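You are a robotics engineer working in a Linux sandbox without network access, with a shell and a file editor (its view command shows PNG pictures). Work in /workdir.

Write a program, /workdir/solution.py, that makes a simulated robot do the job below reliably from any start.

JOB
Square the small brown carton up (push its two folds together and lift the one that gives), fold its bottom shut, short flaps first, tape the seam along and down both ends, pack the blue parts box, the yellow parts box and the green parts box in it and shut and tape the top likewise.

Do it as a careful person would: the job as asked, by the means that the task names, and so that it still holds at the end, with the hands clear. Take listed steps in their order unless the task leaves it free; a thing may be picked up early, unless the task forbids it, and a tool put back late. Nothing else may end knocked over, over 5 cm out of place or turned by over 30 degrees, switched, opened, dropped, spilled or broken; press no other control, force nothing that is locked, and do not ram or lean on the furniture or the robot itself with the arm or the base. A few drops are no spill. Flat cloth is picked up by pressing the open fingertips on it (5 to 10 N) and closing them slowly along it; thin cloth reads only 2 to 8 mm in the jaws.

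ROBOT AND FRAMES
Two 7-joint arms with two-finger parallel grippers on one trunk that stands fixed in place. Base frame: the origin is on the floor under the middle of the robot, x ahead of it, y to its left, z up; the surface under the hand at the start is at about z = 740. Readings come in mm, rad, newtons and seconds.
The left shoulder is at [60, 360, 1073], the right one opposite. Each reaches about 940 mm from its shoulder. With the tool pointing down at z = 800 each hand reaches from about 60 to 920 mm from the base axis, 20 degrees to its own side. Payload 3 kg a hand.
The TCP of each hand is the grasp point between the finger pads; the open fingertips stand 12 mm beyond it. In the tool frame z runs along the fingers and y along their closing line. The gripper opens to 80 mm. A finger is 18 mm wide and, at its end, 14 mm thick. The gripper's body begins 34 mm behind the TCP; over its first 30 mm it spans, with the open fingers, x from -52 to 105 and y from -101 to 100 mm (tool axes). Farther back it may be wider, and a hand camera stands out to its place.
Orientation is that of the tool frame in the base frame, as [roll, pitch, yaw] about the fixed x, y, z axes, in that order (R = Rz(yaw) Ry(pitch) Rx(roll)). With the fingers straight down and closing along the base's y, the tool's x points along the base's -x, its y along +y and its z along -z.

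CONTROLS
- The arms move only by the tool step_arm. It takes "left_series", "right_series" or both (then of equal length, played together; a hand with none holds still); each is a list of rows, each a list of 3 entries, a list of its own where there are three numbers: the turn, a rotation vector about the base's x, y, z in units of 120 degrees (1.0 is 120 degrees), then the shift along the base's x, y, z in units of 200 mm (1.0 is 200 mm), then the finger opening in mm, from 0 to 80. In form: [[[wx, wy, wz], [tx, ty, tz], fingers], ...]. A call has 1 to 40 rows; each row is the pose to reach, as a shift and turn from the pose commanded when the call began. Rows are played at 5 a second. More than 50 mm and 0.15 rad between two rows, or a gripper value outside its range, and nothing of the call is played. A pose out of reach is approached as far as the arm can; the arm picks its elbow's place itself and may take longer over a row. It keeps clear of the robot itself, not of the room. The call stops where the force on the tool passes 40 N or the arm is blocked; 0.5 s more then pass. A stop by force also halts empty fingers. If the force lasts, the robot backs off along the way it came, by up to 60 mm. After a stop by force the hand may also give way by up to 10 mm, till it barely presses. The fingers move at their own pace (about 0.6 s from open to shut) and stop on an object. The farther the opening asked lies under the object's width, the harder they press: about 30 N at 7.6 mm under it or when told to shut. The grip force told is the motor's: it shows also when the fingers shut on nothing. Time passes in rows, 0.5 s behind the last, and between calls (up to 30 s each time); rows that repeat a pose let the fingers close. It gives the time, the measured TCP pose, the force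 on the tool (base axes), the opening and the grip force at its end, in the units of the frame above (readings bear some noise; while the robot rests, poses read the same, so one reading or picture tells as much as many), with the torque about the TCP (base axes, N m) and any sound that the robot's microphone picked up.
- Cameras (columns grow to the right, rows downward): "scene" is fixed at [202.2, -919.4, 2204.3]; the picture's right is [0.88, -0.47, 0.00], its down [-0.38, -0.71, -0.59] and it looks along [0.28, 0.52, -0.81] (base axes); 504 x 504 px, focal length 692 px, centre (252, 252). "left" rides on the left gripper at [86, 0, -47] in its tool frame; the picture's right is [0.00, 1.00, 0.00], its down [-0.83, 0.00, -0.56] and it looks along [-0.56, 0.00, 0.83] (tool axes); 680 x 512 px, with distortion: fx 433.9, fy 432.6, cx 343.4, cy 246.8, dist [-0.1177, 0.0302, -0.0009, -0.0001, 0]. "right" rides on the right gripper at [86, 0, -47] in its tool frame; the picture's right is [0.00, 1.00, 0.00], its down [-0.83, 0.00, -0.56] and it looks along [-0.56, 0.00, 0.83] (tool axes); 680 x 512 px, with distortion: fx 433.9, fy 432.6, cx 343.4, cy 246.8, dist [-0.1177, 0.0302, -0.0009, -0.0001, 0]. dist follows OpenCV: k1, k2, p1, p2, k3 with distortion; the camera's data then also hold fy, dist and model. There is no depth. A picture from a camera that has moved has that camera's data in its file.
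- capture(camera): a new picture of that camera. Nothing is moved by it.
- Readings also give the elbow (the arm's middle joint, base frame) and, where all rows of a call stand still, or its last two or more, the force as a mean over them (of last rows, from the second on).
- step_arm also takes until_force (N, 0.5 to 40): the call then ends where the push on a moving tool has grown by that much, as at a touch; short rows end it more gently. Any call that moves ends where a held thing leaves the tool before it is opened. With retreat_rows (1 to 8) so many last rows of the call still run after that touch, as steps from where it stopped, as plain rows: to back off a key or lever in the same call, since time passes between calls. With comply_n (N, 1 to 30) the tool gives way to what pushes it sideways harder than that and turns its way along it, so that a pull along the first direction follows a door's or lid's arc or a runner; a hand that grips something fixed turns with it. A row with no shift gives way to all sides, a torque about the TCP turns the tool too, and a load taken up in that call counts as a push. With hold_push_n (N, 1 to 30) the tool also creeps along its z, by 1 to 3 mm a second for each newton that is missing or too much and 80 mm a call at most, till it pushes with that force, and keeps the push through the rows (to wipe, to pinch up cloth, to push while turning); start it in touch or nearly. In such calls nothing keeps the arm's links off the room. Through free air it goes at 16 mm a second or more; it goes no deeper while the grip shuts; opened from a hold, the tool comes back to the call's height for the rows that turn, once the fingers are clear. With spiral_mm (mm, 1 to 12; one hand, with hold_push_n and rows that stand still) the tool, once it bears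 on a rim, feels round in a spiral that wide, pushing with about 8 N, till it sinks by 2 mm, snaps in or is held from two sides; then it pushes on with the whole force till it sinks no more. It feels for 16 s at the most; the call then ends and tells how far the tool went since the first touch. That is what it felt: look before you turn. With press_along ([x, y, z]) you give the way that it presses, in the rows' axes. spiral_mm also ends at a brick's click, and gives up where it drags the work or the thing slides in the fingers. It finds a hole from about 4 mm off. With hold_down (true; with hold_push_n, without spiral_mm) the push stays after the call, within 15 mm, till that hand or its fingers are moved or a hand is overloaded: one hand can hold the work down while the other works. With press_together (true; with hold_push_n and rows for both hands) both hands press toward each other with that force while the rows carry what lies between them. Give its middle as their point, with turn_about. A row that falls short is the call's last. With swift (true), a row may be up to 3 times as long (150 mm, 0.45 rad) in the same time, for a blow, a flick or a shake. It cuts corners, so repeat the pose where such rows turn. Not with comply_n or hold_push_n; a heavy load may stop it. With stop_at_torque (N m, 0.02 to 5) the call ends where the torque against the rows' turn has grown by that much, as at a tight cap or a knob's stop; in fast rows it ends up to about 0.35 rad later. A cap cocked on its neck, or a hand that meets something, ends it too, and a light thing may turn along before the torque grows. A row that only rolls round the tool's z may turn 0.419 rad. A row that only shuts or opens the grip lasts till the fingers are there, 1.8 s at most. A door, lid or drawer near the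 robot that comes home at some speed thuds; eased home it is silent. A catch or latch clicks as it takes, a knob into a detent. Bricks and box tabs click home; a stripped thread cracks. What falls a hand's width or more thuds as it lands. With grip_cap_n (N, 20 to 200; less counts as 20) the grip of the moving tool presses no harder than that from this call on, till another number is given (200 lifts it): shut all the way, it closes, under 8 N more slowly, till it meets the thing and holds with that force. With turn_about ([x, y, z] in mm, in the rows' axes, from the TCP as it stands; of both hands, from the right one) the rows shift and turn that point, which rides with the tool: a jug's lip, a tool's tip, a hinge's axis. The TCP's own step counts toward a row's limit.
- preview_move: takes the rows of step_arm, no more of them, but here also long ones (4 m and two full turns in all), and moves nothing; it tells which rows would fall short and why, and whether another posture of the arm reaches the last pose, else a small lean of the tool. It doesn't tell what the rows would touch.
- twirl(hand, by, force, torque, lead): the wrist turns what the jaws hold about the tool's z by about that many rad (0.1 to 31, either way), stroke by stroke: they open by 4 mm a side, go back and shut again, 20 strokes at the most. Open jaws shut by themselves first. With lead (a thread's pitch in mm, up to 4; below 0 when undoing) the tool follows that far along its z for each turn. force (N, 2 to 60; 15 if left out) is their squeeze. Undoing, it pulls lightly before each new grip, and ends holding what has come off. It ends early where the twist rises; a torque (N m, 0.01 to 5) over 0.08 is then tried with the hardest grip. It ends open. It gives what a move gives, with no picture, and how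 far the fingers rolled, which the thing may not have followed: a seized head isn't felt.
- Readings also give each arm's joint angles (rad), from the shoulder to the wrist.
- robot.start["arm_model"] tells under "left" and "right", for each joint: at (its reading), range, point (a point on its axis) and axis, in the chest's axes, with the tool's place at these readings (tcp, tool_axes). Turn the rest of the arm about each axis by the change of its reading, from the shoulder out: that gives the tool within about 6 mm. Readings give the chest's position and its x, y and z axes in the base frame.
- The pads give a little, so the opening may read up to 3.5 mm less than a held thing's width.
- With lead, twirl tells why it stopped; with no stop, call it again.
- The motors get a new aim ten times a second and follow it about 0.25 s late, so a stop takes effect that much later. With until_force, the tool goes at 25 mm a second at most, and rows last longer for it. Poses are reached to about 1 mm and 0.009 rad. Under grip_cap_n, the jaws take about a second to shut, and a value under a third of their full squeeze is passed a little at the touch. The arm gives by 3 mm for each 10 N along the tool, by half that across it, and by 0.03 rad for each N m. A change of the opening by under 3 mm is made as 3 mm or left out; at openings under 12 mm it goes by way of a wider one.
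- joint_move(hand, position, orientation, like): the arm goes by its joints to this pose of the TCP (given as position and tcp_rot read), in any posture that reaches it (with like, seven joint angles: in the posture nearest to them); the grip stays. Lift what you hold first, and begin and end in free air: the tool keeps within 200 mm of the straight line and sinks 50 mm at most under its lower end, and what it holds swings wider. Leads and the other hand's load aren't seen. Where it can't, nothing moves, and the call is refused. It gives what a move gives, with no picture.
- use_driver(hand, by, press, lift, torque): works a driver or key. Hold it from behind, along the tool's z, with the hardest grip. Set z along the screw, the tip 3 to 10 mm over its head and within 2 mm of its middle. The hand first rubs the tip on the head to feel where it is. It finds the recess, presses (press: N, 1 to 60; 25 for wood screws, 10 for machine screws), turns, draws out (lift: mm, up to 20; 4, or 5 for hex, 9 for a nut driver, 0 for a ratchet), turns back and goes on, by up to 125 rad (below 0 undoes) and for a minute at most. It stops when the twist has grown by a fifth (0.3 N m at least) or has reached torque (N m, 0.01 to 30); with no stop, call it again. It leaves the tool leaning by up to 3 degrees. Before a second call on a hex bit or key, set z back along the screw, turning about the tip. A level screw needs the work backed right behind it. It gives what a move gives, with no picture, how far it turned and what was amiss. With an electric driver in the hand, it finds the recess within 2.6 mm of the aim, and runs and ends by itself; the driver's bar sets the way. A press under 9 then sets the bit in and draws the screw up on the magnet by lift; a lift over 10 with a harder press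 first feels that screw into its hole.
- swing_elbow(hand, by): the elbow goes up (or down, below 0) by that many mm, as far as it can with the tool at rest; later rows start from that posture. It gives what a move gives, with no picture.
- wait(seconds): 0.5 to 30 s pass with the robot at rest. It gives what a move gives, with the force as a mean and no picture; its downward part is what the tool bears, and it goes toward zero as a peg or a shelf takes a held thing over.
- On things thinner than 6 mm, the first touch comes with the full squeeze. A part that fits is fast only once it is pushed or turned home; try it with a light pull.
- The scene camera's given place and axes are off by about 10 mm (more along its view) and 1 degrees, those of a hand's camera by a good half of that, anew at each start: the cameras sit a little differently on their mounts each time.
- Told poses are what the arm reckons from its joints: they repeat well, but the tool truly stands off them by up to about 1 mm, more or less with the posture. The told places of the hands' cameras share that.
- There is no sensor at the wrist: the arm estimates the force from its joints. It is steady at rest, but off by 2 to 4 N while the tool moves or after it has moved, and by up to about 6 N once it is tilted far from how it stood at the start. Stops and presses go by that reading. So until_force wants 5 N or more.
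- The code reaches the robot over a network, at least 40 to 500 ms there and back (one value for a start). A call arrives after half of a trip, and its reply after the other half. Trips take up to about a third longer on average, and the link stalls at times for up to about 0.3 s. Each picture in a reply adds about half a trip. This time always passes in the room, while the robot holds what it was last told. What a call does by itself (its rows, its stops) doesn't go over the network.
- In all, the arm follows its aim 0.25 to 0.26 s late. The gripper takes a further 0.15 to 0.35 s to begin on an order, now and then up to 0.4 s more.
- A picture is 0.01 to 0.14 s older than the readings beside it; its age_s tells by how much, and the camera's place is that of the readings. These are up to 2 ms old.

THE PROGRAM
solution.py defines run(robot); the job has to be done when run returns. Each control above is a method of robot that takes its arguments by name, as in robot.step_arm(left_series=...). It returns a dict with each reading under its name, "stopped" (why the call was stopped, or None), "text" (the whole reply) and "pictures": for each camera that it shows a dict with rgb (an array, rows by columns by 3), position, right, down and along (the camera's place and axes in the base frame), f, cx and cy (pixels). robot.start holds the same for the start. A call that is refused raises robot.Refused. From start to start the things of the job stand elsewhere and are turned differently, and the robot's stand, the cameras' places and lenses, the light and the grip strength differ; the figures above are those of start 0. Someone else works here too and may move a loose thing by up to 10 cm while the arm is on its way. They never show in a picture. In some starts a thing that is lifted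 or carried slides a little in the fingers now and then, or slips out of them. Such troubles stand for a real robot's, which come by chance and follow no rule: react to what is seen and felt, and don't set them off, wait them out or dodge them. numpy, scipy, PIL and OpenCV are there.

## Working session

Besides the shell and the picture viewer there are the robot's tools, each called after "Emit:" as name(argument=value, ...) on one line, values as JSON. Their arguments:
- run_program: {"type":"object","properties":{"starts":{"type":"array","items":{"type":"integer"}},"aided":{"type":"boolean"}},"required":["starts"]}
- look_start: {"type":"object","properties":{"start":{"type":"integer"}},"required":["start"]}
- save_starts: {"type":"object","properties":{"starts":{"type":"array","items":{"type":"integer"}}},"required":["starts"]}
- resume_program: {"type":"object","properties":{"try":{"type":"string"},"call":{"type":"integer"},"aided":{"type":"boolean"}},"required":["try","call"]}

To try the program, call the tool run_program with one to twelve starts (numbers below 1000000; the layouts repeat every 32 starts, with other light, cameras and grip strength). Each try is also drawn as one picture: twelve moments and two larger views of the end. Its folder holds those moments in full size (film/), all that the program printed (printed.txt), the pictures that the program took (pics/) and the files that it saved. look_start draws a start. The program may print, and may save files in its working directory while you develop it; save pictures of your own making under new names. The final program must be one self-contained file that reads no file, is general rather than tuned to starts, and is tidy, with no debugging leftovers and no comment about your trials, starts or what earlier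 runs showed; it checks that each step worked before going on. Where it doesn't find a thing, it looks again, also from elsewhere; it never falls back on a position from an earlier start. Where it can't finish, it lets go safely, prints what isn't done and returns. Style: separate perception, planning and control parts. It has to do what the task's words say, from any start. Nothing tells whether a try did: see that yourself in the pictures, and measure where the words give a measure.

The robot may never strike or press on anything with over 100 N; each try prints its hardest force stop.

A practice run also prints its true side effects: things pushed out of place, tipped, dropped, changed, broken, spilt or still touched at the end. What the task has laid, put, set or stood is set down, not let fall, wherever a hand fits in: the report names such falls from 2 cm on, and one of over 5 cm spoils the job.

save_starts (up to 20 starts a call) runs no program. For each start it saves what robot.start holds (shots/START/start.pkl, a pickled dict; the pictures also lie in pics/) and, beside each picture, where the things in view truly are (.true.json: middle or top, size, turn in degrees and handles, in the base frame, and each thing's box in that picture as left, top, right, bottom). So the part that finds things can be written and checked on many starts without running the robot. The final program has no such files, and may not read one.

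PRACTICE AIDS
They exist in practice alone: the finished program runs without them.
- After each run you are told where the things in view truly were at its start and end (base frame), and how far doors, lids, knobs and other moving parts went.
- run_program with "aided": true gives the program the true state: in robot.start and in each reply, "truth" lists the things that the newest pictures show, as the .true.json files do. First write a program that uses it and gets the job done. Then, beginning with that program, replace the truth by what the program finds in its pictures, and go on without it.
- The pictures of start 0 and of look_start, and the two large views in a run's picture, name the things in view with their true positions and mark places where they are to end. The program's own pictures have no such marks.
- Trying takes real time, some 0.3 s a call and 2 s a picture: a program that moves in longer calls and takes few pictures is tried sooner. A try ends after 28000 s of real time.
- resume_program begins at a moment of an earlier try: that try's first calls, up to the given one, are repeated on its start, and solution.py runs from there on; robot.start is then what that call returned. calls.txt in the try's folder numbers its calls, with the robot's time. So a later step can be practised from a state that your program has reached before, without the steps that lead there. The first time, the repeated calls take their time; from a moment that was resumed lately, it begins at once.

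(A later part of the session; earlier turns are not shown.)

```bash
cd /workdir; cat src/5_job.py | sed -n 360,700p
```

```text
    def grasp_gun(self, back):
        """Shut the fingers on the gun's handle, `back` from the usual place. False if the gun has been moved."""
        arms, pose = self.arms, lambda above: handle_pose(self.gun, back, above)
        arms.opening['right'] = 60
        arms.move(right=[arms.aim['right'] + max(pose(170).p[2] - arms.aim['right'].p[2], 0) * Z, pose(170)])
        if not self.see_gun():
            return False
        gun = self.gun
        arms.move(right=pose(45), step=35)
        if not self.see_gun():
            return False
        self.gun = gun
        arms.move(right=pose(0), step=25)
        self.put_down = self.open_gun_hand
        if abs(arms.grip('right', 0) - GUN_HANDLE[gun.tipped % 2]) > 3:
            raise Trouble('the tape gun is not in the fingers')
        return True

    def open_gun_hand(self):
        self.put_down = None
        self.arms.grip('right', 55)

    def release_gun(self, place):
        self.open_gun_hand()
        self.arms.move(right=self.arms.aim['right'] + 170 * Z)
        found = self.find_gun_near(place)
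        if found is None:
            raise Trouble('the tape gun is not where it was put')
        self.gun = found

    def slide_gun(self, place):
        """Slide the gun over the table by the end of its handle, which is nearer to the robot."""
        if self.grasp_gun(85):
            self.arms.move(right=handle_pose(place, 85), step=10, swing=3, rest=1, touching=True)
            self.release_gun(place)

    def right_gun(self):
        """Slide a gun that has fallen over to where it has room, and roll it back by a quarter turn."""
        righting = Righting(self.gun, gun_rest(self.gun_home))
        self.park(*HANDS)
        if self.grasp_gun(righting.back):
            self.arms.move(right=righting.way, step=10, swing=3, rest=1, touching=True)
            self.gun, self.unsure = righting.end, True
            self.open_gun_hand()
            self.arms.move(right=righting.way_off, step=8)
            self.park('right')

    def take_gun(self):
        self.arms.move(right=Pose((600, -430, 1080), spin=-20))
        for _ in range(6):
            if gun_in_reach(self.gun) is not self.gun:
                self.slide_gun(gun_in_reach(self.gun))
            elif self.grasp_gun(0):
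                along = self.gun.local(self.arms.measured('right').p)[0]
                self.gun_hold, self.put_down = GunHold(handle_widths(*self.eyes.look('right')), along), self.put_gun
                return self.arms.move(right=self.gun_hold.hand_poses(*lifting_way(self.gun)), step=10, swing=4)
        raise Trouble('the tape gun does not stay where it is')

    def see_gun_hold(self):
        """See how the gun sits in the fingers by now. False if it has sagged too far to work with."""
        hold = self.gun_hold
        found = gun_sag(*self.eyes.look('right'), self.arms.measured('right'), hold.widths)
        sag, hold.shift[2] = found or (MOST_SAG, hold.shift[2])
        hold.sag = min(sag, MOST_SAG)
        return sag < MOST_SAG

    def put_gun(self):
        arms, place = self.arms, gun_rest(self.gun_home)
        over = lambda above: self.gun_hold.hand_poses(handle_pose(place, 0, above))
        if arms.gap('right') < GUN_HANDLE[0] / 2:
            raise Slip('the tape gun has slipped out')
        if np.linalg.norm(arms.aim['right'].swing) > 45:
            arms.move(right=[arms.aim['right'] + 100 * Z, GUN_WAITS + 130 * Z, GUN_WAITS], step=25, swing=5)
        for above in (110, 50):
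            self.see_gun_hold()
            arms.move(right=over(above), step=25, swing=6)
        arms.move(right=over(-1), step=4, rest=1, touching=True, until_force=20)
        self.release_gun(place)

    def gun_place(self):
        return self.gun_home if RIM_UPRIGHT in self.taped else gun_rest(self.gun_home)

    def gun_is_in_place(self):
        if self.gun_home is None:
            return True
        gun, place = self.gun, self.gun_place()
        return np.linalg.norm(gun.p - place.p) < 22 and abs(wrap(gun.yaw - place.yaw)) < 12 and not gun.tipped

    def return_gun(self):
        self.park(*HANDS)
        self.slide_gun(self.gun_place())

    def lay_tape(self):
        arms, carton, hold, done = self.arms, self.carton, self.gun_hold, [TAPE_START]

        def roll(*marks):
            arms.move(right=hold.hand_poses(*gun_way(carton, [done[-1], *marks])), rest=1, touching=True)
            done.extend(marks)

        def bear_down():
            for _ in range(5):
                missing = SEAM_GIVE - arms.lag('right')[2]
                if abs(missing) < 1:
                    return
                hold.shift[0] += missing
                roll()
            raise Trouble('the roller does not bear on the seam')

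        start = gun_way(carton, done)[0]
        arms.move(right=[GUN_WAITS, GUN_COMES, start + 130 * Z, start], step=25, swing=5, rest=1)
        if not self.see_gun_hold():
            raise Trouble('the tape gun does not sit right in the fingers')
        roll(UP_FAR_WALL[0])
        roll(*UP_FAR_WALL[1:])
        roll(*OVER_FAR_CORNER)
        bear_down()
        roll(SEAM_MIDDLE)
        bear_down()
        arms.move(left=long_hold_pose(carton, 30) + 30 * carton.R[:, 1], step=10)
        arms.move(left=[Pose.leaning(carton.points((170, 130, 110)), 0, 25, -150),
                        side_hold_pose(carton, 70), side_hold_pose(carton, 15)])
        arms.move(left=side_hold_pose(carton, -12), step=5, rest=1, touching=True)
        roll(SEAM_END)
        roll(*OVER_NEAR_CORNER, DOWN_NEAR_WALL[0])
        roll(*DOWN_NEAR_WALL[1:])
        self.just_taped = True
        roll(*TEAR_OFF)
        arms.move(right=[arms.aim['right'] + vec(0, -60, 130), GUN_LEAVES, GUN_WAITS], step=30, swing=6)
        arms.move(left=[side_hold_pose(carton, 20), side_hold_pose(carton, 120) + 60 * carton.R[:, 0]], step=15)

    def inspect_tape(self):
        """See that the flaps stay shut by themselves, and that the tape runs along the seam and down both ends."""
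        arms, self.just_taped = self.arms, False
        self.park(*HANDS)
        self.watch(*HANDS)
        views = self.eyes.look(*HANDS)
        carton = fit_carton(views, self.carton.with_flaps(SHUT))[1]
        if carton is None:
            raise Trouble('the flaps have not stayed shut')
        self.carton = carton
        if not tape_shows(views, carton, SEAM_SPOTS):
            raise Trouble('the tape does not cover the whole seam')
        self.park('left')
        for end in (-1, 1):
            way = tail_view_way(carton, end)
            arms.move(right=way)
            views = self.eyes.look('right')
            arms.move(right=way[-2::-1])
            if not tape_shows(views, carton, tail_spots(end)):
                raise Trouble('the tape does not reach down both ends')
        self.taped.add(carton.p[2])

    # ---- Turning over ----

    def turn_over(self):
        """Clamp the carton between both hands, roll it over and stand it on its taped bottom."""
        arms, goal = self.arms, station(RIM_UPRIGHT)
        self.arrange(turning_planner(self.clutter, self.carton), dict.fromkeys(COLOURS, 2))
        self.park(*HANDS)
        centre, yaw = self.carton.p - CLAMP_DEPTH * Z, self.carton.yaw
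        aloft, down = vec(*goal.p[:2], 940), goal.p + (CLAMP_DEPTH - WALL_HEIGHT) * Z
        self.clamp(centre, yaw)
        for way in (raising_way(centre, yaw, aloft, goal.yaw), rolling_way(aloft, goal.yaw)):
            self.check_clamp()
            arms.move(**way, rest=1, touching=True)
        self.carton = goal
        self.check_clamp()
        arms.move(**lowering_way(aloft, down + 15 * Z, goal.yaw), rest=1, touching=True)
        arms.move(**clamp_poses(down - Z, goal.yaw, 180), step=3, rest=1, touching=True)
        self.put_down = None
        arms.move(**clamp_poses(down, goal.yaw, 180, 15), step=4)
        arms.move(**together([clamp_poses(down + up * Z, goal.yaw, 180, clear) for up, clear in ((50, 45), (210, 70))]))
        self.see_carton(*HANDS)
        arms.move(left=PARKED['left'] + 20 * Z, right=Pose((600, -380, 1100), spin=-60))
        self.park(*HANDS)

    def clamp(self, centre, yaw):
        arms, wide = self.arms, clamp_poses(centre + 130 * Z, yaw, 0, 70)
        arms.move(left=[80, Pose((560, 200, 1100), spin=-60), wide['left']],
                  right=[0, Pose((620, -450, 1080)), wide['right']])
        self.check_carton(*HANDS)
        closing_in = [clamp_poses(centre + up * Z, yaw, 0, clear) for up, clear in ((60, 25), (0, 12))]
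        arms.move(**together(closing_in), step=20)
        arms.move(**clamp_poses(centre, yaw, 0), step=4, rest=2, touching=True)
        self.put_down = self.lower_clamp

    def check_clamp(self):
        across = unit(self.arms.aim['left'].p - self.arms.aim['right'].p)
        if (self.arms.lag('left') - self.arms.lag('right')) @ across < CLAMP_SQUEEZE:
            raise Trouble('the carton is not between the hands')

    def lower_clamp(self):
        aims, self.put_down = self.arms.aim, None
        self.arms.move(**{hand: aims[hand] + min(TABLE + 85 - aims[hand].p[2], 0) * Z for hand in HANDS},
                       step=5, touching=True, until_force=6)
        self.arms.move(**{hand: aims[hand] + -25 * aims[hand].R[:, 2] for hand in HANDS}, step=5)

    # ---- The parts boxes ----

    def arrange(self, planner, allowed):
        """Move parts boxes until none needs more steps to be packed than it is allowed."""
        for _ in range(8):
            moves = planner.plan(self.boxes, allowed)
            if not moves:
                return
            for colour, kind, hand, goal in moves:
                move_box = self.drag_box if kind == 'drag' else self.lift_box
                if not move_box(colour, hand, goal, planner):
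                    break
        raise Trouble('the parts boxes do not stay where they are put')

    def approach(self, hand, colour, pose_at, heights):
        """Come down over a parts box, with a look at each height. True if it has stayed where it was."""
        for above in heights:
            pose = pose_at(self.boxes[colour], above)
            if above == heights[0]:
                self.hover(hand, pose)
            else:
                self.arms.move(**{hand: pose}, step=35)
            if not self.see_box(hand, colour):
                return False
        return True

    def pick(self, hand, colour, planner):
        arms, box = self.arms, self.boxes[colour]
        spin = planner.spin(hand, box)
        grasp = lambda box, above=0: grasp_pose(box, spin + wrap(box.yaw - spin, 180), above)
        arms.opening[hand] = box.size[1] + 14
        if np.isnan(spin) or not self.approach(hand, colour, grasp, (130, 35)):
            return False
        taken = grasp(self.boxes[colour])
        arms.move(**{hand: taken}, step=12, rest=1)

        def put_back():
            self.set_box(hand, taken, box.size)

        self.put_down = put_back
        arms.grip(hand, 0)
        self.check_hold(hand, box.size)
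        return True

    def check_hold(self, hand, size):
        if abs(self.arms.gap(hand) - size[1]) > 5:
            raise Trouble('the parts box is not in the fingers')

    def set_box(self, hand, pose, size):
        arms, self.put_down = self.arms, None
        if arms.gap(hand) < 20:
            return
        if np.linalg.norm(arms.aim[hand].p - pose.p) > 30:
            arms.move(**{hand: self.high_way(hand, pose + 15 * Z)}, step=30)
        arms.move(**{hand: pose + -0.5 * Z}, step=4, rest=1, touching=True)
        arms.grip(hand, size[1] + 14)
        arms.move(**{hand: pose + 130 * Z})

    def lift_box(self, colour, hand, goal, planner):
        arms = self.arms
        if not self.pick(hand, colour, planner):
            return False
        start, end = arms.aim[hand], grasp_pose(goal, planner.spin(hand, goal))
        between = [start.blend(end, share) for share in np.linspace(0, 1, 20)]
        cramped = min(planner.tall.around(pose.p, np.array(pose.spin), HAND_OUTLINE) for pose in between) < 3
        up = (self.headroom() - start.p[2] if cramped else 60) * Z
        arms.move(**{hand: [start + up, end + up, end + 15 * Z]}, step=30)
        self.check_hold(hand, goal.size)
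        self.set_box(hand, end, goal.size)
        self.boxes[colour] = goal
        return self.see_box(hand, colour)

    def drag_box(self, colour, hand, goal, planner):
        arms, start = self.arms, self.boxes[colour]
        pose = planner.drag_poses(start).get(hand)

        def over(box, above):
            return pose + (box.p - start.p + above * Z - 0.5 * max(above - 12, 0) * pose.R[:, 2] * (1, 1, 0))

        arms.opening[hand] = 0.0
        if pose is None or not self.approach(hand, colour, over, (110, 12)):
            return False
        box = self.boxes[colour]
        arms.move(**{hand: over(box, -4.5)}, step=4, rest=1, touching=True)
        arms.move(**{hand: over(goal, -4.5) + 3 * unit(goal.p - box.p)}, step=9, rest=1, touching=True)
        arms.move(**{hand: [over(goal, 12), over(goal, 110)]}, step=30)
        self.boxes[colour] = goal
        return self.see_box(hand, colour)

    def pack(self):
        """Lay the next parts box in the carton: the first two go to its ends, the last one between them."""
        arms, colour, end = self.arms, next(iter(self.boxes)), (0, -1, 1)[len(self.boxes) - 1]
        planner = packing_planner(self.clutter, self.carton)
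        self.arrange(planner, {colour: 0})
        if not self.pick('right', colour, planner):
            return
        size, (along, roll) = self.boxes[colour].size, PACKING[end]
        rest = CARD + (size[2] - GRASP_DEPTH) * cos(roll) + size[1] / 2 * sin(abs(roll)) + 2.7 * (end < 0)
        arms.move(right=self.high_way('right', packing_pose(self.carton, 285, roll, roll)), step=30)
        self.watch('left')
        self.check_hold('right', size)
        carton = self.see_carton(*HANDS, load=[held_box_blocks(arms.measured('right'), size)])
        arms.move(right=packing_pose(carton, 245, roll, roll))
        way = [packing_pose(carton, 110, roll, roll), packing_pose(carton, rest + 14, along, roll)]
        if arms.move(right=way, step=5, rest=1, touching=True, until_force=10):
            raise Trouble('something is in the way in the carton')
        arms.move(right=packing_pose(carton, rest - 1, along, roll), step=3, rest=1, touching=True, until_force=8)
        self.put_down = None
        arms.grip('right', size[1] + 16)
        arms.move(right=packing_pose(carton, rest + 36, along - 4 * end, roll), step=10, touching=True)
        if end:
            self.push_to_end(end)
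        way_out = [packing_pose(carton, height, 0, 0) for height in (85, 250)]
        arms.move(right=[*way_out, inside_view_pose(carton)], step=20)
        self.look_inside()
        if colour in self.boxes:
            raise Trouble(f'the {colour} parts box is not in the carton')
        self.see_carton(*HANDS)

    def push_to_end(self, end):
        """Go down beside the box that was just laid in, and shove it to the carton's end by opening the fingers."""
        arms, carton, beside = self.arms, self.carton, PACKING[-end]
        arms.move(right=[0, packing_pose(carton, 78, *beside)], step=8, swing=4, rest=2, touching=True)
        arms.move(right=packing_pose(carton, 52, *beside), step=6, touching=True)
        way = [packing_pose(carton, 48, 4 * -end, 3), packing_pose(carton, 42, 9 * end, 2)]
        way += [item for opening in range(10, 81, 10) for item in (opening, way[-1])]
        arms.move(right=way, step=5, swing=3, rest=2, touching=True)


def run(robot):
    Job(robot).run()
```

```bash
cd /workdir; cat src/1_base.py src/2_ctrl.py; cat dev/x10.py dev/x11.py dev/x12.py dev/mk.sh
```

```text
"""Square up a flat carton, close and tape its bottom, pack three boxes, close and tape its top.

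Lengths are in mm, angles in degrees and forces in N, in the robot's base frame unless noted.
The parts of this file: geometry, known shapes, control, perception, planning, the job.
"""
import contextlib
import functools
import itertools

import cv2
import numpy as np
from scipy.optimize import least_squares
from scipy.spatial.transform import Rotation

# ======================================================================================
# Geometry
# ======================================================================================

X, Y, Z = np.eye(3)
HANDS = ('left', 'right')


def vec(*values):
    return np.array(values, float)


def unit(v):
    return v / np.linalg.norm(v, axis=-1, keepdims=True)


def sin(degrees):
    return np.sin(np.radians(degrees))


def cos(degrees):
    return np.cos(np.radians(degrees))


def wrap(degrees, period=360):
    return (degrees + period / 2) % period - period / 2


def heading(v):
    return np.degrees(np.arctan2(v[..., 1], v[..., 0]))


def turn(rotvec):
    """The rotation matrix of a rotation vector given in degrees."""
    return Rotation.from_rotvec(rotvec, degrees=True).as_matrix()


def rotvec_of(matrix):
    return Rotation.from_matrix(matrix).as_rotvec(degrees=True)


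TOOL_DOWN = np.diag([-1.0, 1.0, -1.0])


class Pose:
    """A pose of the TCP. From straight down the tool is spun about the vertical, then swung.

    The spin is not wrapped, so that it also says which way round the wrist has to go.
    """

    def __init__(self, p, swing=(0, 0), spin=0):
        self.p, self.swing, self.spin = np.array(p, float), np.array(swing, float), float(spin)
        self.R = turn([*self.swing, 0]) @ turn(self.spin * Z) @ TOOL_DOWN

    @classmethod
    def leaning(cls, p, toward, lean, spin):
        """The fingers point `lean` degrees off straight down, toward the heading `toward`."""
        return cls(p, lean * vec(sin(toward), -cos(toward)), spin)

    @classmethod
    def from_matrix(cls, p, R, spin_near):
        z = R[:, 2]
        bare = cls.leaning(p, heading(z), np.degrees(np.arccos(np.clip(-z[2], -1, 1))), 0)
        spin = heading((TOOL_DOWN @ bare.R.T @ R @ TOOL_DOWN)[:, 0])
        return cls(p, bare.swing, spin_near + wrap(spin - spin_near))

    def __add__(self, shift):
        return Pose(self.p + shift, self.swing, self.spin)

    def blend(self, other, share):
        return Pose(self.p + share * (other.p - self.p), self.swing + share * (other.swing - self.swing),
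                    self.spin + share * (other.spin - self.spin))

    def points(self, local):
        return self.p + np.asarray(local, float) @ self.R.T


class Frame:
    """An upright frame: a place and a turn about the vertical."""

    def __init__(self, p, yaw):
        self.p, self.yaw = np.array(p, float), float(yaw)
        self.R = turn(self.yaw * Z)

    def points(self, local):
        return self.p + np.asarray(local, float) @ self.R.T

    def local(self, points):
        return (np.asarray(points, float) - self.p) @ self.R

    def moved(self, shift=(0, 0, 0), yaw=0):
        return Frame(self.points(shift), self.yaw + yaw)

    def pose(self, point, toward=0, lean=0, spin=0, by=(0, 0, 0)):
        """The pose that brings the tool's point `by` to this frame's `point`."""
        pose = Pose.leaning(self.points(point), toward + self.yaw, lean, spin + self.yaw)
        return pose + -pose.R @ np.asarray(by, float)


class Carton(Frame):
    """The carton as it was seen: its frame, how far it is squared, and the angles of the flaps that are worked on."""

    def __init__(self, p, yaw, opening, flaps=(0, 0, 0, 0)):
        super().__init__(p, yaw)
        self.opening, self.flaps = opening, np.array(flaps, float)

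    def with_flaps(self, angles):
        """The carton with other angles of some flaps, given by their index."""
        return Carton(self.p, self.yaw, self.opening, [angles.get(index, now) for index, now in enumerate(self.flaps)])


class Box(Frame):
    """A parts box as it lies: its frame is in the middle of its underside."""

    def __init__(self, p, yaw, size):
        super().__init__(p, yaw)
        self.size = size

    def outline(self):
        return self.points(rectangle(self.size[0] / 2, self.size[1] / 2))


class Gun(Frame):
    """The tape gun on the table: its frame is at the place to grip it, with x along the handle.

    `tipped` counts the quarter turns about the handle from lying on its plate: 1 or -1 onto an edge, 2 onto its back.
    """

    def __init__(self, p, yaw, tipped=0):
        height, pitch = GUN_LIES[tipped]
        super().__init__((*p[:2], TABLE + height), yaw)
        self.tipped, self.tilt = tipped, turn(-pitch * Y) @ turn(90 * tipped * X)


def rectangle(x, y):
    """The corners of a level rectangle; x and y are each a half size or a pair of bounds."""
    (x0, x1), (y0, y1) = [v if np.ndim(v) else (-v, v) for v in (x, y)]
    return np.array([(x0, y0, 0), (x1, y0, 0), (x1, y1, 0), (x0, y1, 0)], float)


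def hull(*outlines):
    points = np.vstack(outlines)
    return points[cv2.convexHull(points[:, :2].astype(np.float32), returnPoints=False)[:, 0]]


def over_rectangle(x, y):
    """Points spread over a level rectangle with these half sizes."""
    return np.array([(a, b, 0) for a in np.linspace(-x, x, 7) for b in np.linspace(-y, y, 4)])


# ======================================================================================
# Known shapes
# ======================================================================================

TABLE, BRINK = 740.0, 552.0

# The carton. Squared, its frame has x across the seam, y along it and z up, with the origin
# between the hinges of the two upper short flaps.
HALF_LENGTH, HALF_WIDTH, WALL_HEIGHT = 122.0, 86.5, 94.0
FLAP, LONG_HINGE, CARD = 85.0, 4.0, 3.3
RIM_BOTTOM_UP = TABLE + FLAP + LONG_HINGE + WALL_HEIGHT
RIM_UPRIGHT = TABLE + LONG_HINGE + CARD / 2 + WALL_HEIGHT
# Its flaps are numbered: the long ones by the side of x that they are on, the short ones by the end of y.
LONG_FLAP, SHORT_FLAP = {-1: 0, 1: 2}, {1: 1, -1: 3}
FLAP_NOTCH, FLAP_REACH = 3.3, 85.5
# Flat or lying, its frame is on the table under the lower wall, with x along the tube.
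LEFT_FOLD, RIGHT_FOLD, SHORT_WALL = 120.0, -291.5, 170.0

BOX = vec(110, 52, 40)
COLOURS = ('blue', 'yellow', 'green')

# The tape gun: the middle of its roll, its handle's width and depth, how far its plate is from the handle,
# and the handle's height and slope for each way that it can lie.
GUN_HUB, GUN_HANDLE, GUN_PLATE = vec(75, 26.5, 0), (22.0, 34.0), 29.0
GUN_LIES = {0: (GUN_PLATE, 0.0), 1: (23.5, 6.3), -1: (52.0, 21.5), 2: (24.7, 3.7)}

# Points of the hand and of the held tape gun, in the tool frame.
TIP = vec(0, 0, 12)
TIP_CAMERA_SIDE, TIP_FAR_SIDE = vec(9, 0, 12), vec(-9, 0, 12)
ROLLER = vec(-178, -33, 0)

# The map of what lies on the table.
MAP_ORIGIN, MAP_CELL, MAP_SHAPE = vec(480, -420), 2.0, (280, 450)


def map_cells(points):
    return np.round((points[..., :2] - MAP_ORIGIN) / MAP_CELL).astype(int)


def map_distances(outlines, taken=None):
    """For each cell of the map, how far it is from these outlines and from the cells that are taken."""
    free = np.ones(MAP_SHAPE, np.uint8) if taken is None else (~taken).astype(np.uint8)
    for outline in outlines:
        cv2.fillConvexPoly(free, map_cells(outline)[:, ::-1].astype(np.int32), 0)
    return MAP_CELL * np.minimum(cv2.distanceTransform(free, cv2.DIST_L2, 3), 100)


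# ======================================================================================
# Control
# ======================================================================================

class Trouble(Exception):
    """A step did not go as it should."""

    weight = 1


class DeadEnd(Trouble):
    """A thing was not found from anywhere, or no way to get at it."""

    weight = 5


class OutOfReach(Trouble):
    """An arm fell short of a pose."""


class Slip(Trouble):
    """What was held has left the fingers."""


class Arms:
    """Moves the two hands along poses and keeps the newest readings."""

    def __init__(self, robot):
        self.robot = robot
        self.reading = robot.start
        self.aim = {hand: self.measured(hand, 0) for hand in HANDS}
        self.opening = {hand: 80.0 for hand in HANDS}

    def measured(self, hand, spin_near=None):
        R = Rotation.from_euler('xyz', self.reading[hand + '_tcp_rot']).as_matrix()
        spin_near = self.aim[hand].spin if spin_near is None else spin_near
        return Pose.from_matrix(self.reading[hand + '_position'], R, spin_near)

    def gap(self, hand):
        return self.reading[hand + '_finger_gap']

    def joints(self, hand):
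        return np.array(self.reading[hand + '_joint angles'], float)

    def lag(self, hand):
        """How far what the hand presses on keeps it from its aim."""
        return self.measured(hand).p - self.aim[hand].p

    def move(self, step=45.0, swing=7.5, rest=0, touching=False, **ways):
        """Take each named hand through its way: a list of poses and of finger openings.

        An opening holds from the pose before it on. `step` and `swing` limit a row, `rest`
        adds rows at the end. Unless `touching`, the hands are taken to end in free air.
        """
        options = {key: ways.pop(key) for key in list(ways) if key not in HANDS}
        rows = {hand: self._rows(hand, way, step, swing) for hand, way in ways.items()}
        count = max(map(len, rows.values())) + rest
        rows = {hand: own + own[-1:] * (count - len(own)) for hand, own in rows.items()}
        for first in range(0, count, 40):
            if self._play({hand: own[first:first + 40] for hand, own in rows.items()}, options):
                return True
        if not touching:
            self.aim.update({hand: self.measured(hand) for hand in rows})
        return False

    def grip(self, hand, opening):
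        self.move(**{hand: [opening]}, rest=4, touching=True)
        return self.gap(hand)

    def take_posture(self, hand, pose, joints):
        """Let the arm go by its joints to a pose, in the posture nearest to these angles, unless it has them."""
        if np.abs(self.joints(hand) - joints).max() > 0.15:
            orientation = Rotation.from_matrix(pose.R).as_euler('xyz').tolist()
            with contextlib.suppress(self.robot.Refused):
                self.reading = self.robot.joint_move(hand=hand, position=pose.p.tolist(), orientation=orientation,
                                                     like=list(joints))
                self.aim[hand] = self.measured(hand, pose.spin)

    def _rows(self, hand, way, step, swing):
        pose, opening, rows = self.aim[hand], self.opening[hand], []
        for item in way if isinstance(way, list) else [way]:
            if isinstance(item, Pose):
                needed = max(np.linalg.norm(item.p - pose.p) / step, self._sweep(pose, item) / swing)
                count = max(int(np.ceil(needed)), 1)
                rows += [(pose.blend(item, (k + 1) / count), opening) for k in range(count)]
                pose = item
            else:
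                opening = float(item)
        if not rows or rows[-1][1] != opening:
            rows.append((pose, opening))
        return rows

    @staticmethod
    def _sweep(start, end):
        """The fastest rate of turning on the way from one pose to another, per whole way."""
        turns = [start.blend(end, share).R for share in np.linspace(0, 1, 7)]
        return 6 * max(np.linalg.norm(rotvec_of(b @ a.T)) for a, b in zip(turns, turns[1:]))

    def _play(self, rows, options):
        """Play one call. True if it ended at a touch that was asked for."""
        series = {hand + '_series': [[(rotvec_of(pose.R @ self.aim[hand].R.T) / 120).tolist(),
                                      ((pose.p - self.aim[hand].p) / 200).tolist(), opening]
                                     for pose, opening in own] for hand, own in rows.items()}
        try:
            self.reading = self.robot.step_arm(**series, **options)
        except self.robot.Refused as refusal:
            raise Trouble(f'a move was refused ({refusal})') from refusal
        short = [key for key in self.reading if 'out of reach' in key]
        halted = self.reading['stopped'] or (short and f'{short[0]}: {self.reading[short[0]]}')
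        for hand, own in rows.items():
            pose, self.opening[hand] = own[-1]
            if halted:
                here = self.measured(hand)
                nearest = min([self.aim[hand]] + [row[0] for row in own], key=lambda row: np.linalg.norm(
                    row.p - here.p) + 3 * np.linalg.norm(rotvec_of(row.R @ here.R.T)))
                pose = self.measured(hand, nearest.spin)
            self.aim[hand] = pose
        if halted and 'left the tool' in halted:
            raise Slip('the held thing has slipped out')
        if halted and (short or 'until_force' not in options):
            kind = Trouble if self.reading['stopped'] else OutOfReach
            raise kind(f'a move was halted ({halted[:160]})')
        return bool(halted)
def tails(job):
    arms, carton = job.arms, job.carton
    job.park(*HANDS); job.watch(*HANDS); carton = job.see_carton(*HANDS, guess=carton.with_flaps(SHUT)); job.park('left')
    for end in (-1, 1):
        way = tail_view_way(carton, end); arms.move(right=way); view, = job.eyes.look('right'); arms.move(right=way[-2::-1])
        spots = np.array([(0, end * (HALF_LENGTH + CARD / 2), -down) for down in range(8, 81, 6)], float)
        points = carton.points(spots + np.array([-46, -12, 12, 46])[:, None, None] * X)
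        orange = view.read(cv2.GaussianBlur(2 * view.shades[..., 1] + view.shades[..., 2], None, 1.5), view.project(points))
        print('! tail', end, (100 * (orange[1:3].min(0) - orange[::3].max(0))).astype(int).tolist())
def experiment(job):
    job.tape_seam(); tails(job)
@wrapf
def _tape_shows(r, t, views, carton, spots):
    if len(views) == 1:
        view, end = views[0], np.sign(spots[0][1])
        spots = np.array([(0, end * (HALF_LENGTH + CARD / 2), -down) for down in range(8, 81, 3)], float)
        points = carton.points(spots + np.array([-46, -12, 12, 46])[:, None, None] * X)
        orange = view.read(cv2.GaussianBlur(2 * view.shades[..., 1] + view.shades[..., 2], None, 1.5), view.project(points))
        print('! tail', int(end), 5 + 3 * int(np.cumprod(orange[1:3].min(0) - orange[::3].max(0) > 0.15).sum()))
@wrapm(Job, 'lay_tape')
def _(old, job):
    print('! grip', job.arms.reading['right_finger_force']); return old(job)
def experiment(job):
    arms = job.arms; arms.opening['right'] = 0; carton = job.carton = Carton(*CARTON, 88, (90,) * 4)
    hold = GunHold(None, -3.0); hold.shift[2] = 0.3; done = [SEAM_END]
    arms.aim['right'] = arms.measured('right', -100); job.eyes.look('right')
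    def roll(*marks):
        arms.move(right=hold.hand_poses(*gun_way(carton, [done[-1], *marks])), rest=1, touching=True); done.extend(marks)
        m = arms.measured('right'); g = [g for g in arms.reading['truth'] if g['name'].endswith('gun')][0]
        c, h = [(np.array(p, float) - m.p) @ m.R for p in (g['centre'], g['handles'][0])]
        th = np.degrees(np.arctan2(h[1] - c[1], h[0] - c[0]) - np.arctan2(-17.5, 93.2))
        r = carton.local(m.points(h + turn(th * Z) @ (ROLLER - 54.5 * X)))
        print('!', marks[-1], f'th {th:.1f} g {arms.gap("right"):.1f} roller {r[1:].round(1)} lag {(arms.lag("right") @ carton.R)[1]:.1f} F {(arms.force("right") @ carton.R)[1:].round(1)} j4 {arms.joints("right")[3]:.2f}', arms.reading.get('heard') or '')
    for marks in PROBES: roll(*marks)
#!/bin/bash
# usage: [STOP="a b" STOPN=1 PAT=3 EXTRA=file] mk.sh [run call]
cd /workdir
{ cat src/1_base.py src/2_ctrl.py src/3_see.py src/4_plan.py src/5_job.py dev/truth.py; echo "STOP, STOPN, PATIENCE = '$STOP'.split(), ${STOPN:-1}, ${PAT:-4}"; if [ -n "$1" ]; then echo "RESUME = ('$1', $2)"; else echo "RESUME = None"; fi; cat dev/harness2.py $EXTRA; } > solution.py
python3 -m py_compile solution.py
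```

```bash
cd /workdir; ls runs | tail -22; cat runs/098*/printed.txt; for r in runs/09[4-7]*; do echo $r; grep -h '^!' $r/printed.txt | cut -c1-170 | head -30; done; cat /tmp/x.py
```

```text
088_start221
089_start221
090_start223
090_start224
090_start225
090_start226
090_start227
090_start228
090_start229
090_start230
091_start224
092_start224
093_start224
094_start224
094_start232
095_start224
096_start224
097_start138
097_start146
097_start217
097_start224
098_start224
[2] ! (144, -2, 30) th 0.3 g 22.0 roller [142.4  -1.7] lag -0.2 F [-1.9 -2.7] j4 2.97 
[3] ! (134, -2, 22) th 2.4 g 22.6 roller [137.7  -8.8] lag 1.2 F [-0.8 -1.9] j4 2.98 
[4] ! (130, -2, 22) th 4.6 g 23.6 roller [137.7 -14.9] lag 0.7 F [ 0.7 -1. ] j4 2.96 
[5] ! (126, -2, 22) th 6.7 g 24.1 roller [137.5 -20.8] lag 1.3 F [-0.1 -2.3] j4 2.95 
[6] ! (124, 4, 22) th 7.9 g 24.5 roller [137.8 -18.3] lag 0.9 F [ 0.4 -2.9] j4 2.95 
[7] ! (122, 10, 22) th 9.3 g 25.1 roller [137.7 -15.1] lag 0.5 F [ 0.8 -2. ] j4 2.95 
[8] ! (120, 16, 22) th 9.7 g 25.3 roller [137.6 -11.4] lag 0.9 F [ 0.9 -2.4] j4 2.94 
[9] ! (118, 4, 22) th 11.0 g 25.5 roller [138.6 -26.1] lag 1.4 F [ 0.9 -1. ] j4 2.93 rip
[10] ! (116, -10, 22) th 11.6 g 25.8 roller [137.9 -41.8] lag 1.4 F [ 1.8 -1.8] j4 2.91 
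[11] ! (114, -30, 22) th 12.4 g 26.2 roller [138.1 -63.2] lag 1.9 F [-0.1 -1.5] j4 2.89 
runs/094_start224
runs/094_start232
runs/095_start224
runs/096_start224
runs/097_start138
runs/097_start146
runs/097_start217
runs/097_start224
CARTON = ((669.6, -224.5, 923), 75.3)
PROBES = [OVER_NEAR_CORNER, [(134, -2, 22)], [(130, -2, 22)], [(126, -2, 22)], [(124, 4, 22)], [(122, 10, 22)], [(120, 16, 22)], [(118, 4, 22)], [(116, -10, 22)], [(114, -30, 22)]]
def experiment(job):
    arms = job.arms; arms.opening['right'] = 0; carton = job.carton = Carton(*CARTON, 88, (90,) * 4)
    hold = GunHold(None, -3.0); hold.shift[2] = 0.3; done = [SEAM_END]
    arms.aim['right'] = arms.measured('right', -100); job.eyes.look('right')
    def roll(*marks):
        arms.move(right=hold.hand_poses(*gun_way(carton, [done[-1], *marks])), rest=1, touching=True); done.extend(marks)
        m = arms.measured('right'); g = [g for g in arms.reading['truth'] if g['name'].endswith('gun')][0]
        c, h = [(np.array(p, float) - m.p) @ m.R for p in (g['centre'], g['handles'][0])]
        th = np.degrees(np.arctan2(h[1] - c[1], h[0] - c[0]) - np.arctan2(-17.5, 93.2))
        r = carton.local(m.points(h + turn(th * Z) @ (ROLLER - 54.5 * X)))
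        print('!', marks[-1], f'th {th:.1f} g {arms.gap("right"):.1f} roller {r[1:].round(1)} lag {(arms.lag("right") @ carton.R)[1]:.1f} F {(arms.force("right") @ carton.R)[1:].round(1)} j4 {arms.joints("right")[3]:.2f}', arms.reading.get('heard') or '')
    for marks in PROBES: roll(*marks)
```

```bash
cd /workdir; cat dev/harness2.py; cat dev/final.py; grep -n "def gun_sag" -A32 src/3_see.py; grep -n "def tape_shows" -A22 src/3_see.py
```

```text
import builtins, sys, traceback
_log = None
def print(*a, **k):
    global _log
    if _log is None: _log = open('log.txt', 'w')
    builtins.print(*a, file=_log, flush=True)
    if a and str(a[0]).startswith(('Trouble', 'Not done', 'Done', '!')): builtins.print(f'[{ST["n"]}]', str(' '.join(map(str, a)))[:200])
ST = dict(n=0, last={}, hist={}, sounds='')
class Counted:
    def __init__(s, robot): s.robot = robot
    def __getattr__(s, k):
        v = getattr(s.robot, k)
        if k in ('start', 'Refused') or not callable(v): return v
        def f(**kw):
            r = v(**kw); ST['n'] += 1
            if k == 'capture': r['pictures'][kw['camera']]['truth'] = r.get('truth')
            return r
        return f
def caller():
    f = sys._getframe(2); names = []
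    while f:
        if f.f_code.co_qualname.startswith('Job.') and f.f_code.co_name not in ('run', '<lambda>', '<genexpr>'): names.append((f.f_code.co_name, f.f_lineno))
        f = f.f_back
    return names or [('?', 0)]
def wrapm(cls, name):
    def deco(g):
        old = getattr(cls, name); setattr(cls, name, lambda s, *a, **k: g(old, s, *a, **k))
    return deco
Arms.force = lambda s, hand: np.array(s.reading[hand + '_contact_force'], float)
@wrapm(Arms, '_play')
def _(old, a, rows, options):
    c = caller()
    try: return old(a, rows, options)
    finally:
        job = ST['job']; R = job.carton.R if job.carton else np.eye(3); heard = a.reading.get('heard') or ''
        big = [h for h in HANDS if h in rows and (np.abs(a.lag(h)).max() > 1.6 or np.abs(a.force(h)).max() > 5.5)]
        if big or heard or a.reading['stopped'] or c[0][0] in ('grip', 'roll'):
            print(f"  [{ST['n']}] {c[0][0]}:{c[0][1]}", *[f"| {h[0]} lag{a.lag(h) @ R} F{a.force(h) @ R} g{a.gap(h):.1f}" for h in rows], heard, str(a.reading['stopped'] or '')[:60],
                  f"j4={a.joints('right')[3]:.2f}" if c[0][0] == 'roll' else '')
        for x in a.reading.get('truth') or []:
            for h in rows:
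                if x['name'].endswith(('parts box', 'tape gun')) and 15 < a.gap(h) < 56 and a.opening[h] == 0:
                    m = a.measured(h); p = (np.array(x['centre'], float) - m.p) @ m.R
                    if np.linalg.norm(p) < (45 if 'box' in x['name'] else 140): print(f"    [{ST['n']}] inhand {c[0][0]} {x['name'][:5]} c{p}", f"h{(np.array(x['handles'][0]) - m.p) @ m.R}" if x.get('handles') else '', f"tilt {x.get('tilt')} g{a.gap(h):.1f} z{m.p[2]:.0f}")
        if 'left the tool' in str(a.reading['stopped']): print('! slip at', [a.measured(h).p.round() for h in rows], c[:2], heard)
        if 'thud' in str(heard): print('! thud in', c[:2])
@wrapm(Eyes, 'look')
def _(old, e, *hands, **k):
    views = old(e, *hands, **k); c = caller(); tag = next((n for n, _ in c if n not in ('see_carton', 'check_carton', 'see_box', 'approach', 'look_inside', 'see_gun', 'find_gun_near')), '?').replace('_', '') + ('C' if c[0][0] == 'check_carton' else '')
    for i, (h, v) in enumerate(zip(hands, views)):
        n = ST['n'] - len(hands) + i + 1; v.name = f'v{n:03d}_{tag}_{h[0]}'
        pickle.dump(dict(pic=v.source[0], way=v.source[2], truth=v.source[0]['truth'], cam=h, tag=tag, reading={k: x for k, x in e.arms.reading.items() if k.startswith(('left', 'right'))}), open(v.name + '.pkl', 'wb'))
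    for name, x in truths(views).items():
        if name.endswith(('parts box', 'tape gun')):
            p = np.array(x['centre'], float); held = [h for h in HANDS if np.linalg.norm(e.arms.measured(h).p - p) < (40 if 'box' in name else 120) and 15 < e.arms.gap(h) < 56]
            if held:
                m = e.arms.measured(held[0]); print(f"    HELD {tag} {name[:5]} c{(p - m.p) @ m.R}", f"h{(np.array(x['handles'][0]) - m.p) @ m.R}" if x.get('handles') else '', f"tilt {x.get('tilt')} g{e.arms.gap(held[0]):.1f}"); ST['last'].pop(name, None)
            else:
                if name in ST['last'] and np.linalg.norm(p - ST['last'][name]) > 15 and not (tag == 'dragbox' and c[0][0] == 'see_box' and c[1][0] != 'approach') and p[2] < 765.5 + 20 * ('gun' in name) and name.split()[0] in (*ST['job'].boxes, 'red') and tag not in ('pack', 'releasegun'):
                    print(f"! moved {name[:6]} {ST['last'][name]} -> {p} tilt {x.get('tilt')} in {tag}")
                ST['last'][name] = p
    return views
def truths(views): return things_of([dict(truth=v.source[0].get('truth')) for v in views])
def info(): r = INFO[:]; INFO.clear(); return r if len(r) < 5 else r[:2] + [f'{len(r)} more']
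def wrapf(g):
    old = globals()[g.__name__[1:]]
    def f(*a, **k):
        t = time.time(); r = old(*a, **k); g(r, time.time() - t, *a, **k); return r
    globals()[g.__name__[1:]] = f
@wrapf
def _fit_carton(r, t, views, guess, loose=None):
    c = r[1]; T = truths(views); rim = guess.p[2]; err = ''
    if c is not None and T:
        f = true_front(T) if rim == TABLE else true_standing(T, c)
        op = next((T[k]['now'] for k in ('C left wall', 'C right wall') if k in T), np.nan); fl = np.array([T.get(f"C {w} {'top' if rim == RIM_UPRIGHT else 'bottom'} flap", {}).get('now', np.nan) for w in ('front', 'left', 'back', 'right')])
        if rim == RIM_UPRIGHT: fl = fl[[0, 3, 2, 1]]; op = 180 - op
        if f is not None:
            e = np.r_[f.local(c.p)[:2], c.yaw - f.yaw, c.opening - op]; err = f"err{e} {(c.flaps - fl).round()}" + (' BAD' if np.abs(e[:3]).max() > 4 else '')
    print(f"    [{ST['n']}] CARTON {caller()[0][0]}", 'None' if c is None else f'{c.p} {c.yaw:.1f} op{c.opening:.1f} {c.flaps.round()}', err, *info(), f'{t:.1f}s', flaps_text(T) if c is None else '')
def inner(): return any(sys._getframe(k).f_code.co_name in ('find_box', 'find_gun') for k in (3, 4))
def say_box(b, t, views, colour):
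    x = truths(views).get(colour + ' parts box'); e = b and x and np.r_[b.p[:2] - x['centre'][:2], wrap(b.yaw - x['yaw'], 180)]
    print(f"    [{ST['n']}] BOX {colour}", b and f'{b.p} {b.yaw:.0f} {b.size[2]:.0f}', 'err', e, 'BAD' * bool(e is not None and np.abs(e).max() > 4), *info(), f'{t:.1f}s', x and b is None and (x['centre'], x['tilt']) or '')
def say_gun(g, t, views):
    T = truths(views); x = true_gun(T); print(f"    [{ST['n']}] GUN", fr(g), g and g.tipped, 'err', g and x and np.r_[x.local(g.p)[:2], g.yaw - x.yaw], *info(), f'{t:.1f}s', x and T['red tape gun']['tilt'] > 2 and T['red tape gun'] or '')
@wrapf
def _box_near(r, t, views, colour, *a):
    if not inner(): say_box(r[1], t, views, colour)
@wrapf
def _find_box(b, t, views, colour): say_box(b, t, views, colour)
@wrapf
def _gun_near(r, t, views, guess):
    if not inner(): say_gun(r[1], t, views)
@wrapf
def _find_gun(g, t, views): say_gun(g, t, views)
@wrapf
def _carton_stays(r, t, views, carton):
    T = truths(views); f = true_front(T) if carton.p[2] == TABLE else true_standing(T, carton)
    print(f"    [{ST['n']}] STAYS {caller()[1][0]}", r, *info(), 'off', f and f.local(carton.p)[:2])
@wrapf
def _tape_shows(r, t, *a): print(f"    [{ST['n']}] TAPE {r:.2f}", *info())
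@wrapf
def _calibrate(r, t, views, cams): print('CALIB', r, [(c.mount, c.cast.round(2).tolist()) for c in cams], f'{t:.1f}s')
@wrapf
def _map_clutter(r, t, *a): cv2.imwrite('clutter.png', (255 - 150 * r[::-1, ::-1]).astype(np.uint8))
@wrapm(BoxPlanner, 'plan')
def _(old, p, boxes, allowed):
    t = time.time(); r = old(p, boxes, allowed)
    if r: print('  PLAN', [(str(m[0]), m[1], m[2], m[3].p[:2].round().tolist(), round(m[3].yaw)) for m in r], f'{time.time() - t:.1f}s')
    return r
def enc(v):
    if isinstance(v, (Pose, Frame, Camera, GunHold)): return ('obj', type(v).__name__, dict(v.__dict__))
    if isinstance(v, dict): return {k: enc(x) for k, x in v.items()}
    return set(v) if isinstance(v, set) else v
def dec(v):
    if isinstance(v, tuple) and v and isinstance(v[0], str) and v[0] == 'obj':
        o = object.__new__(globals()[v[1]]); o.__dict__.update(v[2])
        if v[1] == 'Frame': o = Gun(o.p, o.yaw)
        if v[1] == 'Box': o.size = next(s for s in BOX_LIES if (s == o.size).all())
        return o
    return {k: dec(x) for k, x in v.items()} if isinstance(v, dict) else v
@wrapm(Job, 'next_step')
def _(old, job):
    step = old(job); name = step.__name__ if step else 'end'
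    ST['hist'][ST['n']] = enc(dict(aim=job.arms.aim, opening=dict(job.arms.opening), job={k: v for k, v in job.__dict__.items() if k not in ('arms', 'eyes', 'put_down')}, eyes={k: v for k, v in job.eyes.__dict__.items() if k not in ('robot', 'arms')}))
    pickle.dump(ST['hist'], open('state.pkl', 'wb'))
    print(f"== {name} @{ST['n']} t={job.arms.reading['t']:.0f}")
    ST['count'] = ST.get('count', 0) + (name in STOP)
    if name in STOP and ST['count'] >= int(os.environ.get('X', STOPN)): raise SystemExit
    return step
def run(robot):
    job = ST['job'] = Job(Counted(robot))
    if RESUME:
        import glob
        ST['n'] = RESUME[1]; hist = pickle.load(open(glob.glob(f'/workdir/runs/{RESUME[0]}*/state.pkl')[0], 'rb')); ST['hist'] = {n: v for n, v in hist.items() if n <= RESUME[1]}
        st = dec(hist[RESUME[1]]); job.arms.aim, job.arms.opening = st['aim'], st['opening']; job.__dict__.update(st['job']); job.eyes.__dict__.update(st['eyes'])
    try: globals().get('experiment', Job.run)(job)
    except SystemExit: print('! stopped')
    except Exception: print('! ' + traceback.format_exc()[-220:]); print(traceback.format_exc())
@wrapf
def _gun_sag(r, t, view, hand, widths):
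    g = truths([view]).get('red tape gun'); tr = ''
    if g:
        c, h = [(np.array(p, float) - hand.p) @ hand.R for p in (g['centre'], g['handles'][0])]
        tr = f'true {np.degrees(np.arctan2(c[2] - h[2], h[0] - c[0])):.1f} {h[2] + (c[2] - h[2]) * h[0] / (h[0] - c[0]):.1f} x{(c[0] + h[0]) / 2 - 7.6:.1f}'
    print(f"    [{ST['n']}] SAG {r and np.array(r)} x{ST['job'].gun_hold.shift[0]:.1f}", tr)
# builds the final solution.py from src and reports untidy things
import re, ast, collections, sys
s = ''.join(open(f'/workdir/src/{n}.py').read() for n in ('1_base', '2_ctrl', '3_see', '4_plan', '5_job'))
s = ''.join(l for l in s.splitlines(True) if 'INFO' not in l)
open('/workdir/' + (sys.argv[1] if len(sys.argv) > 1 else 'solution.py'), 'w').write(s)
t = ast.parse(s); used = collections.Counter(); defined = set()
for n in ast.walk(t):
    if isinstance(n, ast.Name): (used.update([n.id]) if isinstance(n.ctx, ast.Load) else defined.add(n.id))
    elif isinstance(n, ast.Attribute): (used.update([n.attr]) if isinstance(n.ctx, ast.Load) else defined.add(n.attr))
    elif isinstance(n, (ast.FunctionDef, ast.ClassDef)): defined.add(n.name)
    elif isinstance(n, ast.arg): defined.add(n.arg)
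print('unused', sorted(d for d in defined if not used[d] and d not in ('_', 'run') and not d.startswith('__')))
for f in ast.walk(t):
    if isinstance(f, ast.FunctionDef):
        st = {n.id for n in ast.walk(f) if isinstance(n, ast.Name) and isinstance(n.ctx, ast.Store)} | {a.arg for a in f.args.args}
        ld = {n.id for n in ast.walk(f) if isinstance(n, ast.Name) and isinstance(n.ctx, ast.Load)}
        if st - ld - {'_', 'self'}: print('unused in', f.name, st - ld - {'_'})
L = s.splitlines(); print(len(L), 'lines;', {k: sum(len(l) > k for l in L) for k in (120, 130, 140)})
565:def gun_sag(view, hand, widths):
566-    """By what angle and how far the gun has sagged since its handle showed these widths, or None.
567-
568-    The handle looks wider where it has come nearer to the camera. Right at the lens it tells nothing.
569-    """
570-    now = handle_widths(view)
571-    whole = (now > 60) & (now < 600)
572-    if whole.sum() < 5:
573-        return None
574-    eye = (view.p - hand.p) @ hand.R
575-    rays = view.rays(np.column_stack([np.full(len(now), view.centre[0]), HANDLE_ROWS])[whole]) @ view.R.T @ hand.R
576-    brim = eye + rays * (HANDLE_BRIM - eye[2]) / rays[:, 2:] * (widths[whole] / now[whole])[:, None]
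577-    slope, height = np.polyfit(brim[:, 0], brim[:, 2], 1)
578-    angle, drop = -np.degrees(np.arctan(slope)), height - HANDLE_BRIM
579-    return (angle, drop) if -4 < angle < 25 and -4 < drop < 20 else None
580-
581-
582-def map_clutter(views, known):
583-    """Which cells of the map are not bare table, leaving out the things whose blocks are known and their shadows."""
584-    cells = np.dstack([*(MAP_ORIGIN[:, None, None] + MAP_CELL * np.indices(MAP_SHAPE)), np.full(MAP_SHAPE, TABLE)])
585-    seen, bare, behind = np.zeros((3, *MAP_SHAPE), np.float32)
586-    for view in views:
587-        tint, light = cv2.GaussianBlur(view.tint(), None, 1.5), view.shades[..., 0]
588-        plain = (np.abs(tint) < (0.06, 0.085)).all(2) & (np.abs(light - cv2.GaussianBlur(light, None, 4)) < 0.06)
589-        covered = cv2.dilate(view.silhouette(known), np.ones((11, 11), np.uint8))
590-        read = lambda mask: view.read(mask.astype(np.float32), view.project(cells)) > 0.5
591-        shown = read(view.clear) & (view.depth(cells) > 50) & (view.depth(cells) < 650)
592-        seen += shown & ~read(covered)
593-        bare += shown & ~read(covered) & read(plain)
594-        behind += shown & read(covered)
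595-    taken = (np.where(seen > 0, bare < 0.34 * seen, behind == 0) & (cells[..., 0] > BRINK + 10)).astype(np.uint8)
596-    for change in (cv2.MORPH_CLOSE, cv2.MORPH_OPEN):
597-        taken = cv2.morphologyEx(taken, change, np.ones((3, 3), np.uint8))
454:def tape_shows(views, carton, spots):
455-    """Whether the colour at all these spots of the seam is that of tape, between card on both sides."""
456-    across = np.array([-46, -12, 12, 46])[:, None, None] * X
457-    points, seen, taped = carton.points(spots + across), False, False
458-    for view in views:
459-        shown = view.shows(points.reshape(-1, 3)).reshape(4, -1).all(0)
460-        blurred = cv2.GaussianBlur(2 * view.shades[..., 1] + view.shades[..., 2], None, 1.5)
461-        orange = view.read(blurred, view.project(points))
462-        contrast = orange[1:3].min(0) - orange[::3].max(0)
463-        seen, taped = seen | shown, taped | shown & (contrast > 0.12)
464-        INFO.append((int(shown.sum()), int(100 * contrast[shown].min(initial=9)), int(100 * contrast[shown].max(initial=-9))))
465-    return seen.mean() > 0.6 and taped[seen].all()
466-
467-
468-def patches(views, stuff, height, least):
469-    """Where on the table the views show patches of a stuff, taken to lie at this height and to cover `least` mm²."""
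470-    spots = []
471-    for view in views:
472-        mask = cv2.morphologyEx((view.likeness(stuff) > 0.5) * view.clear, cv2.MORPH_CLOSE, np.ones((15, 15), np.uint8))
473-        _, _, stats, middles = cv2.connectedComponentsWithStats(mask)
474-        places = view.onto(middles[1:], height)
475-        areas = stats[1:, cv2.CC_STAT_AREA] * (view.depth(places) / view.f) ** 2
476-        spots += [(area, place) for area, place in zip(areas, places)
```

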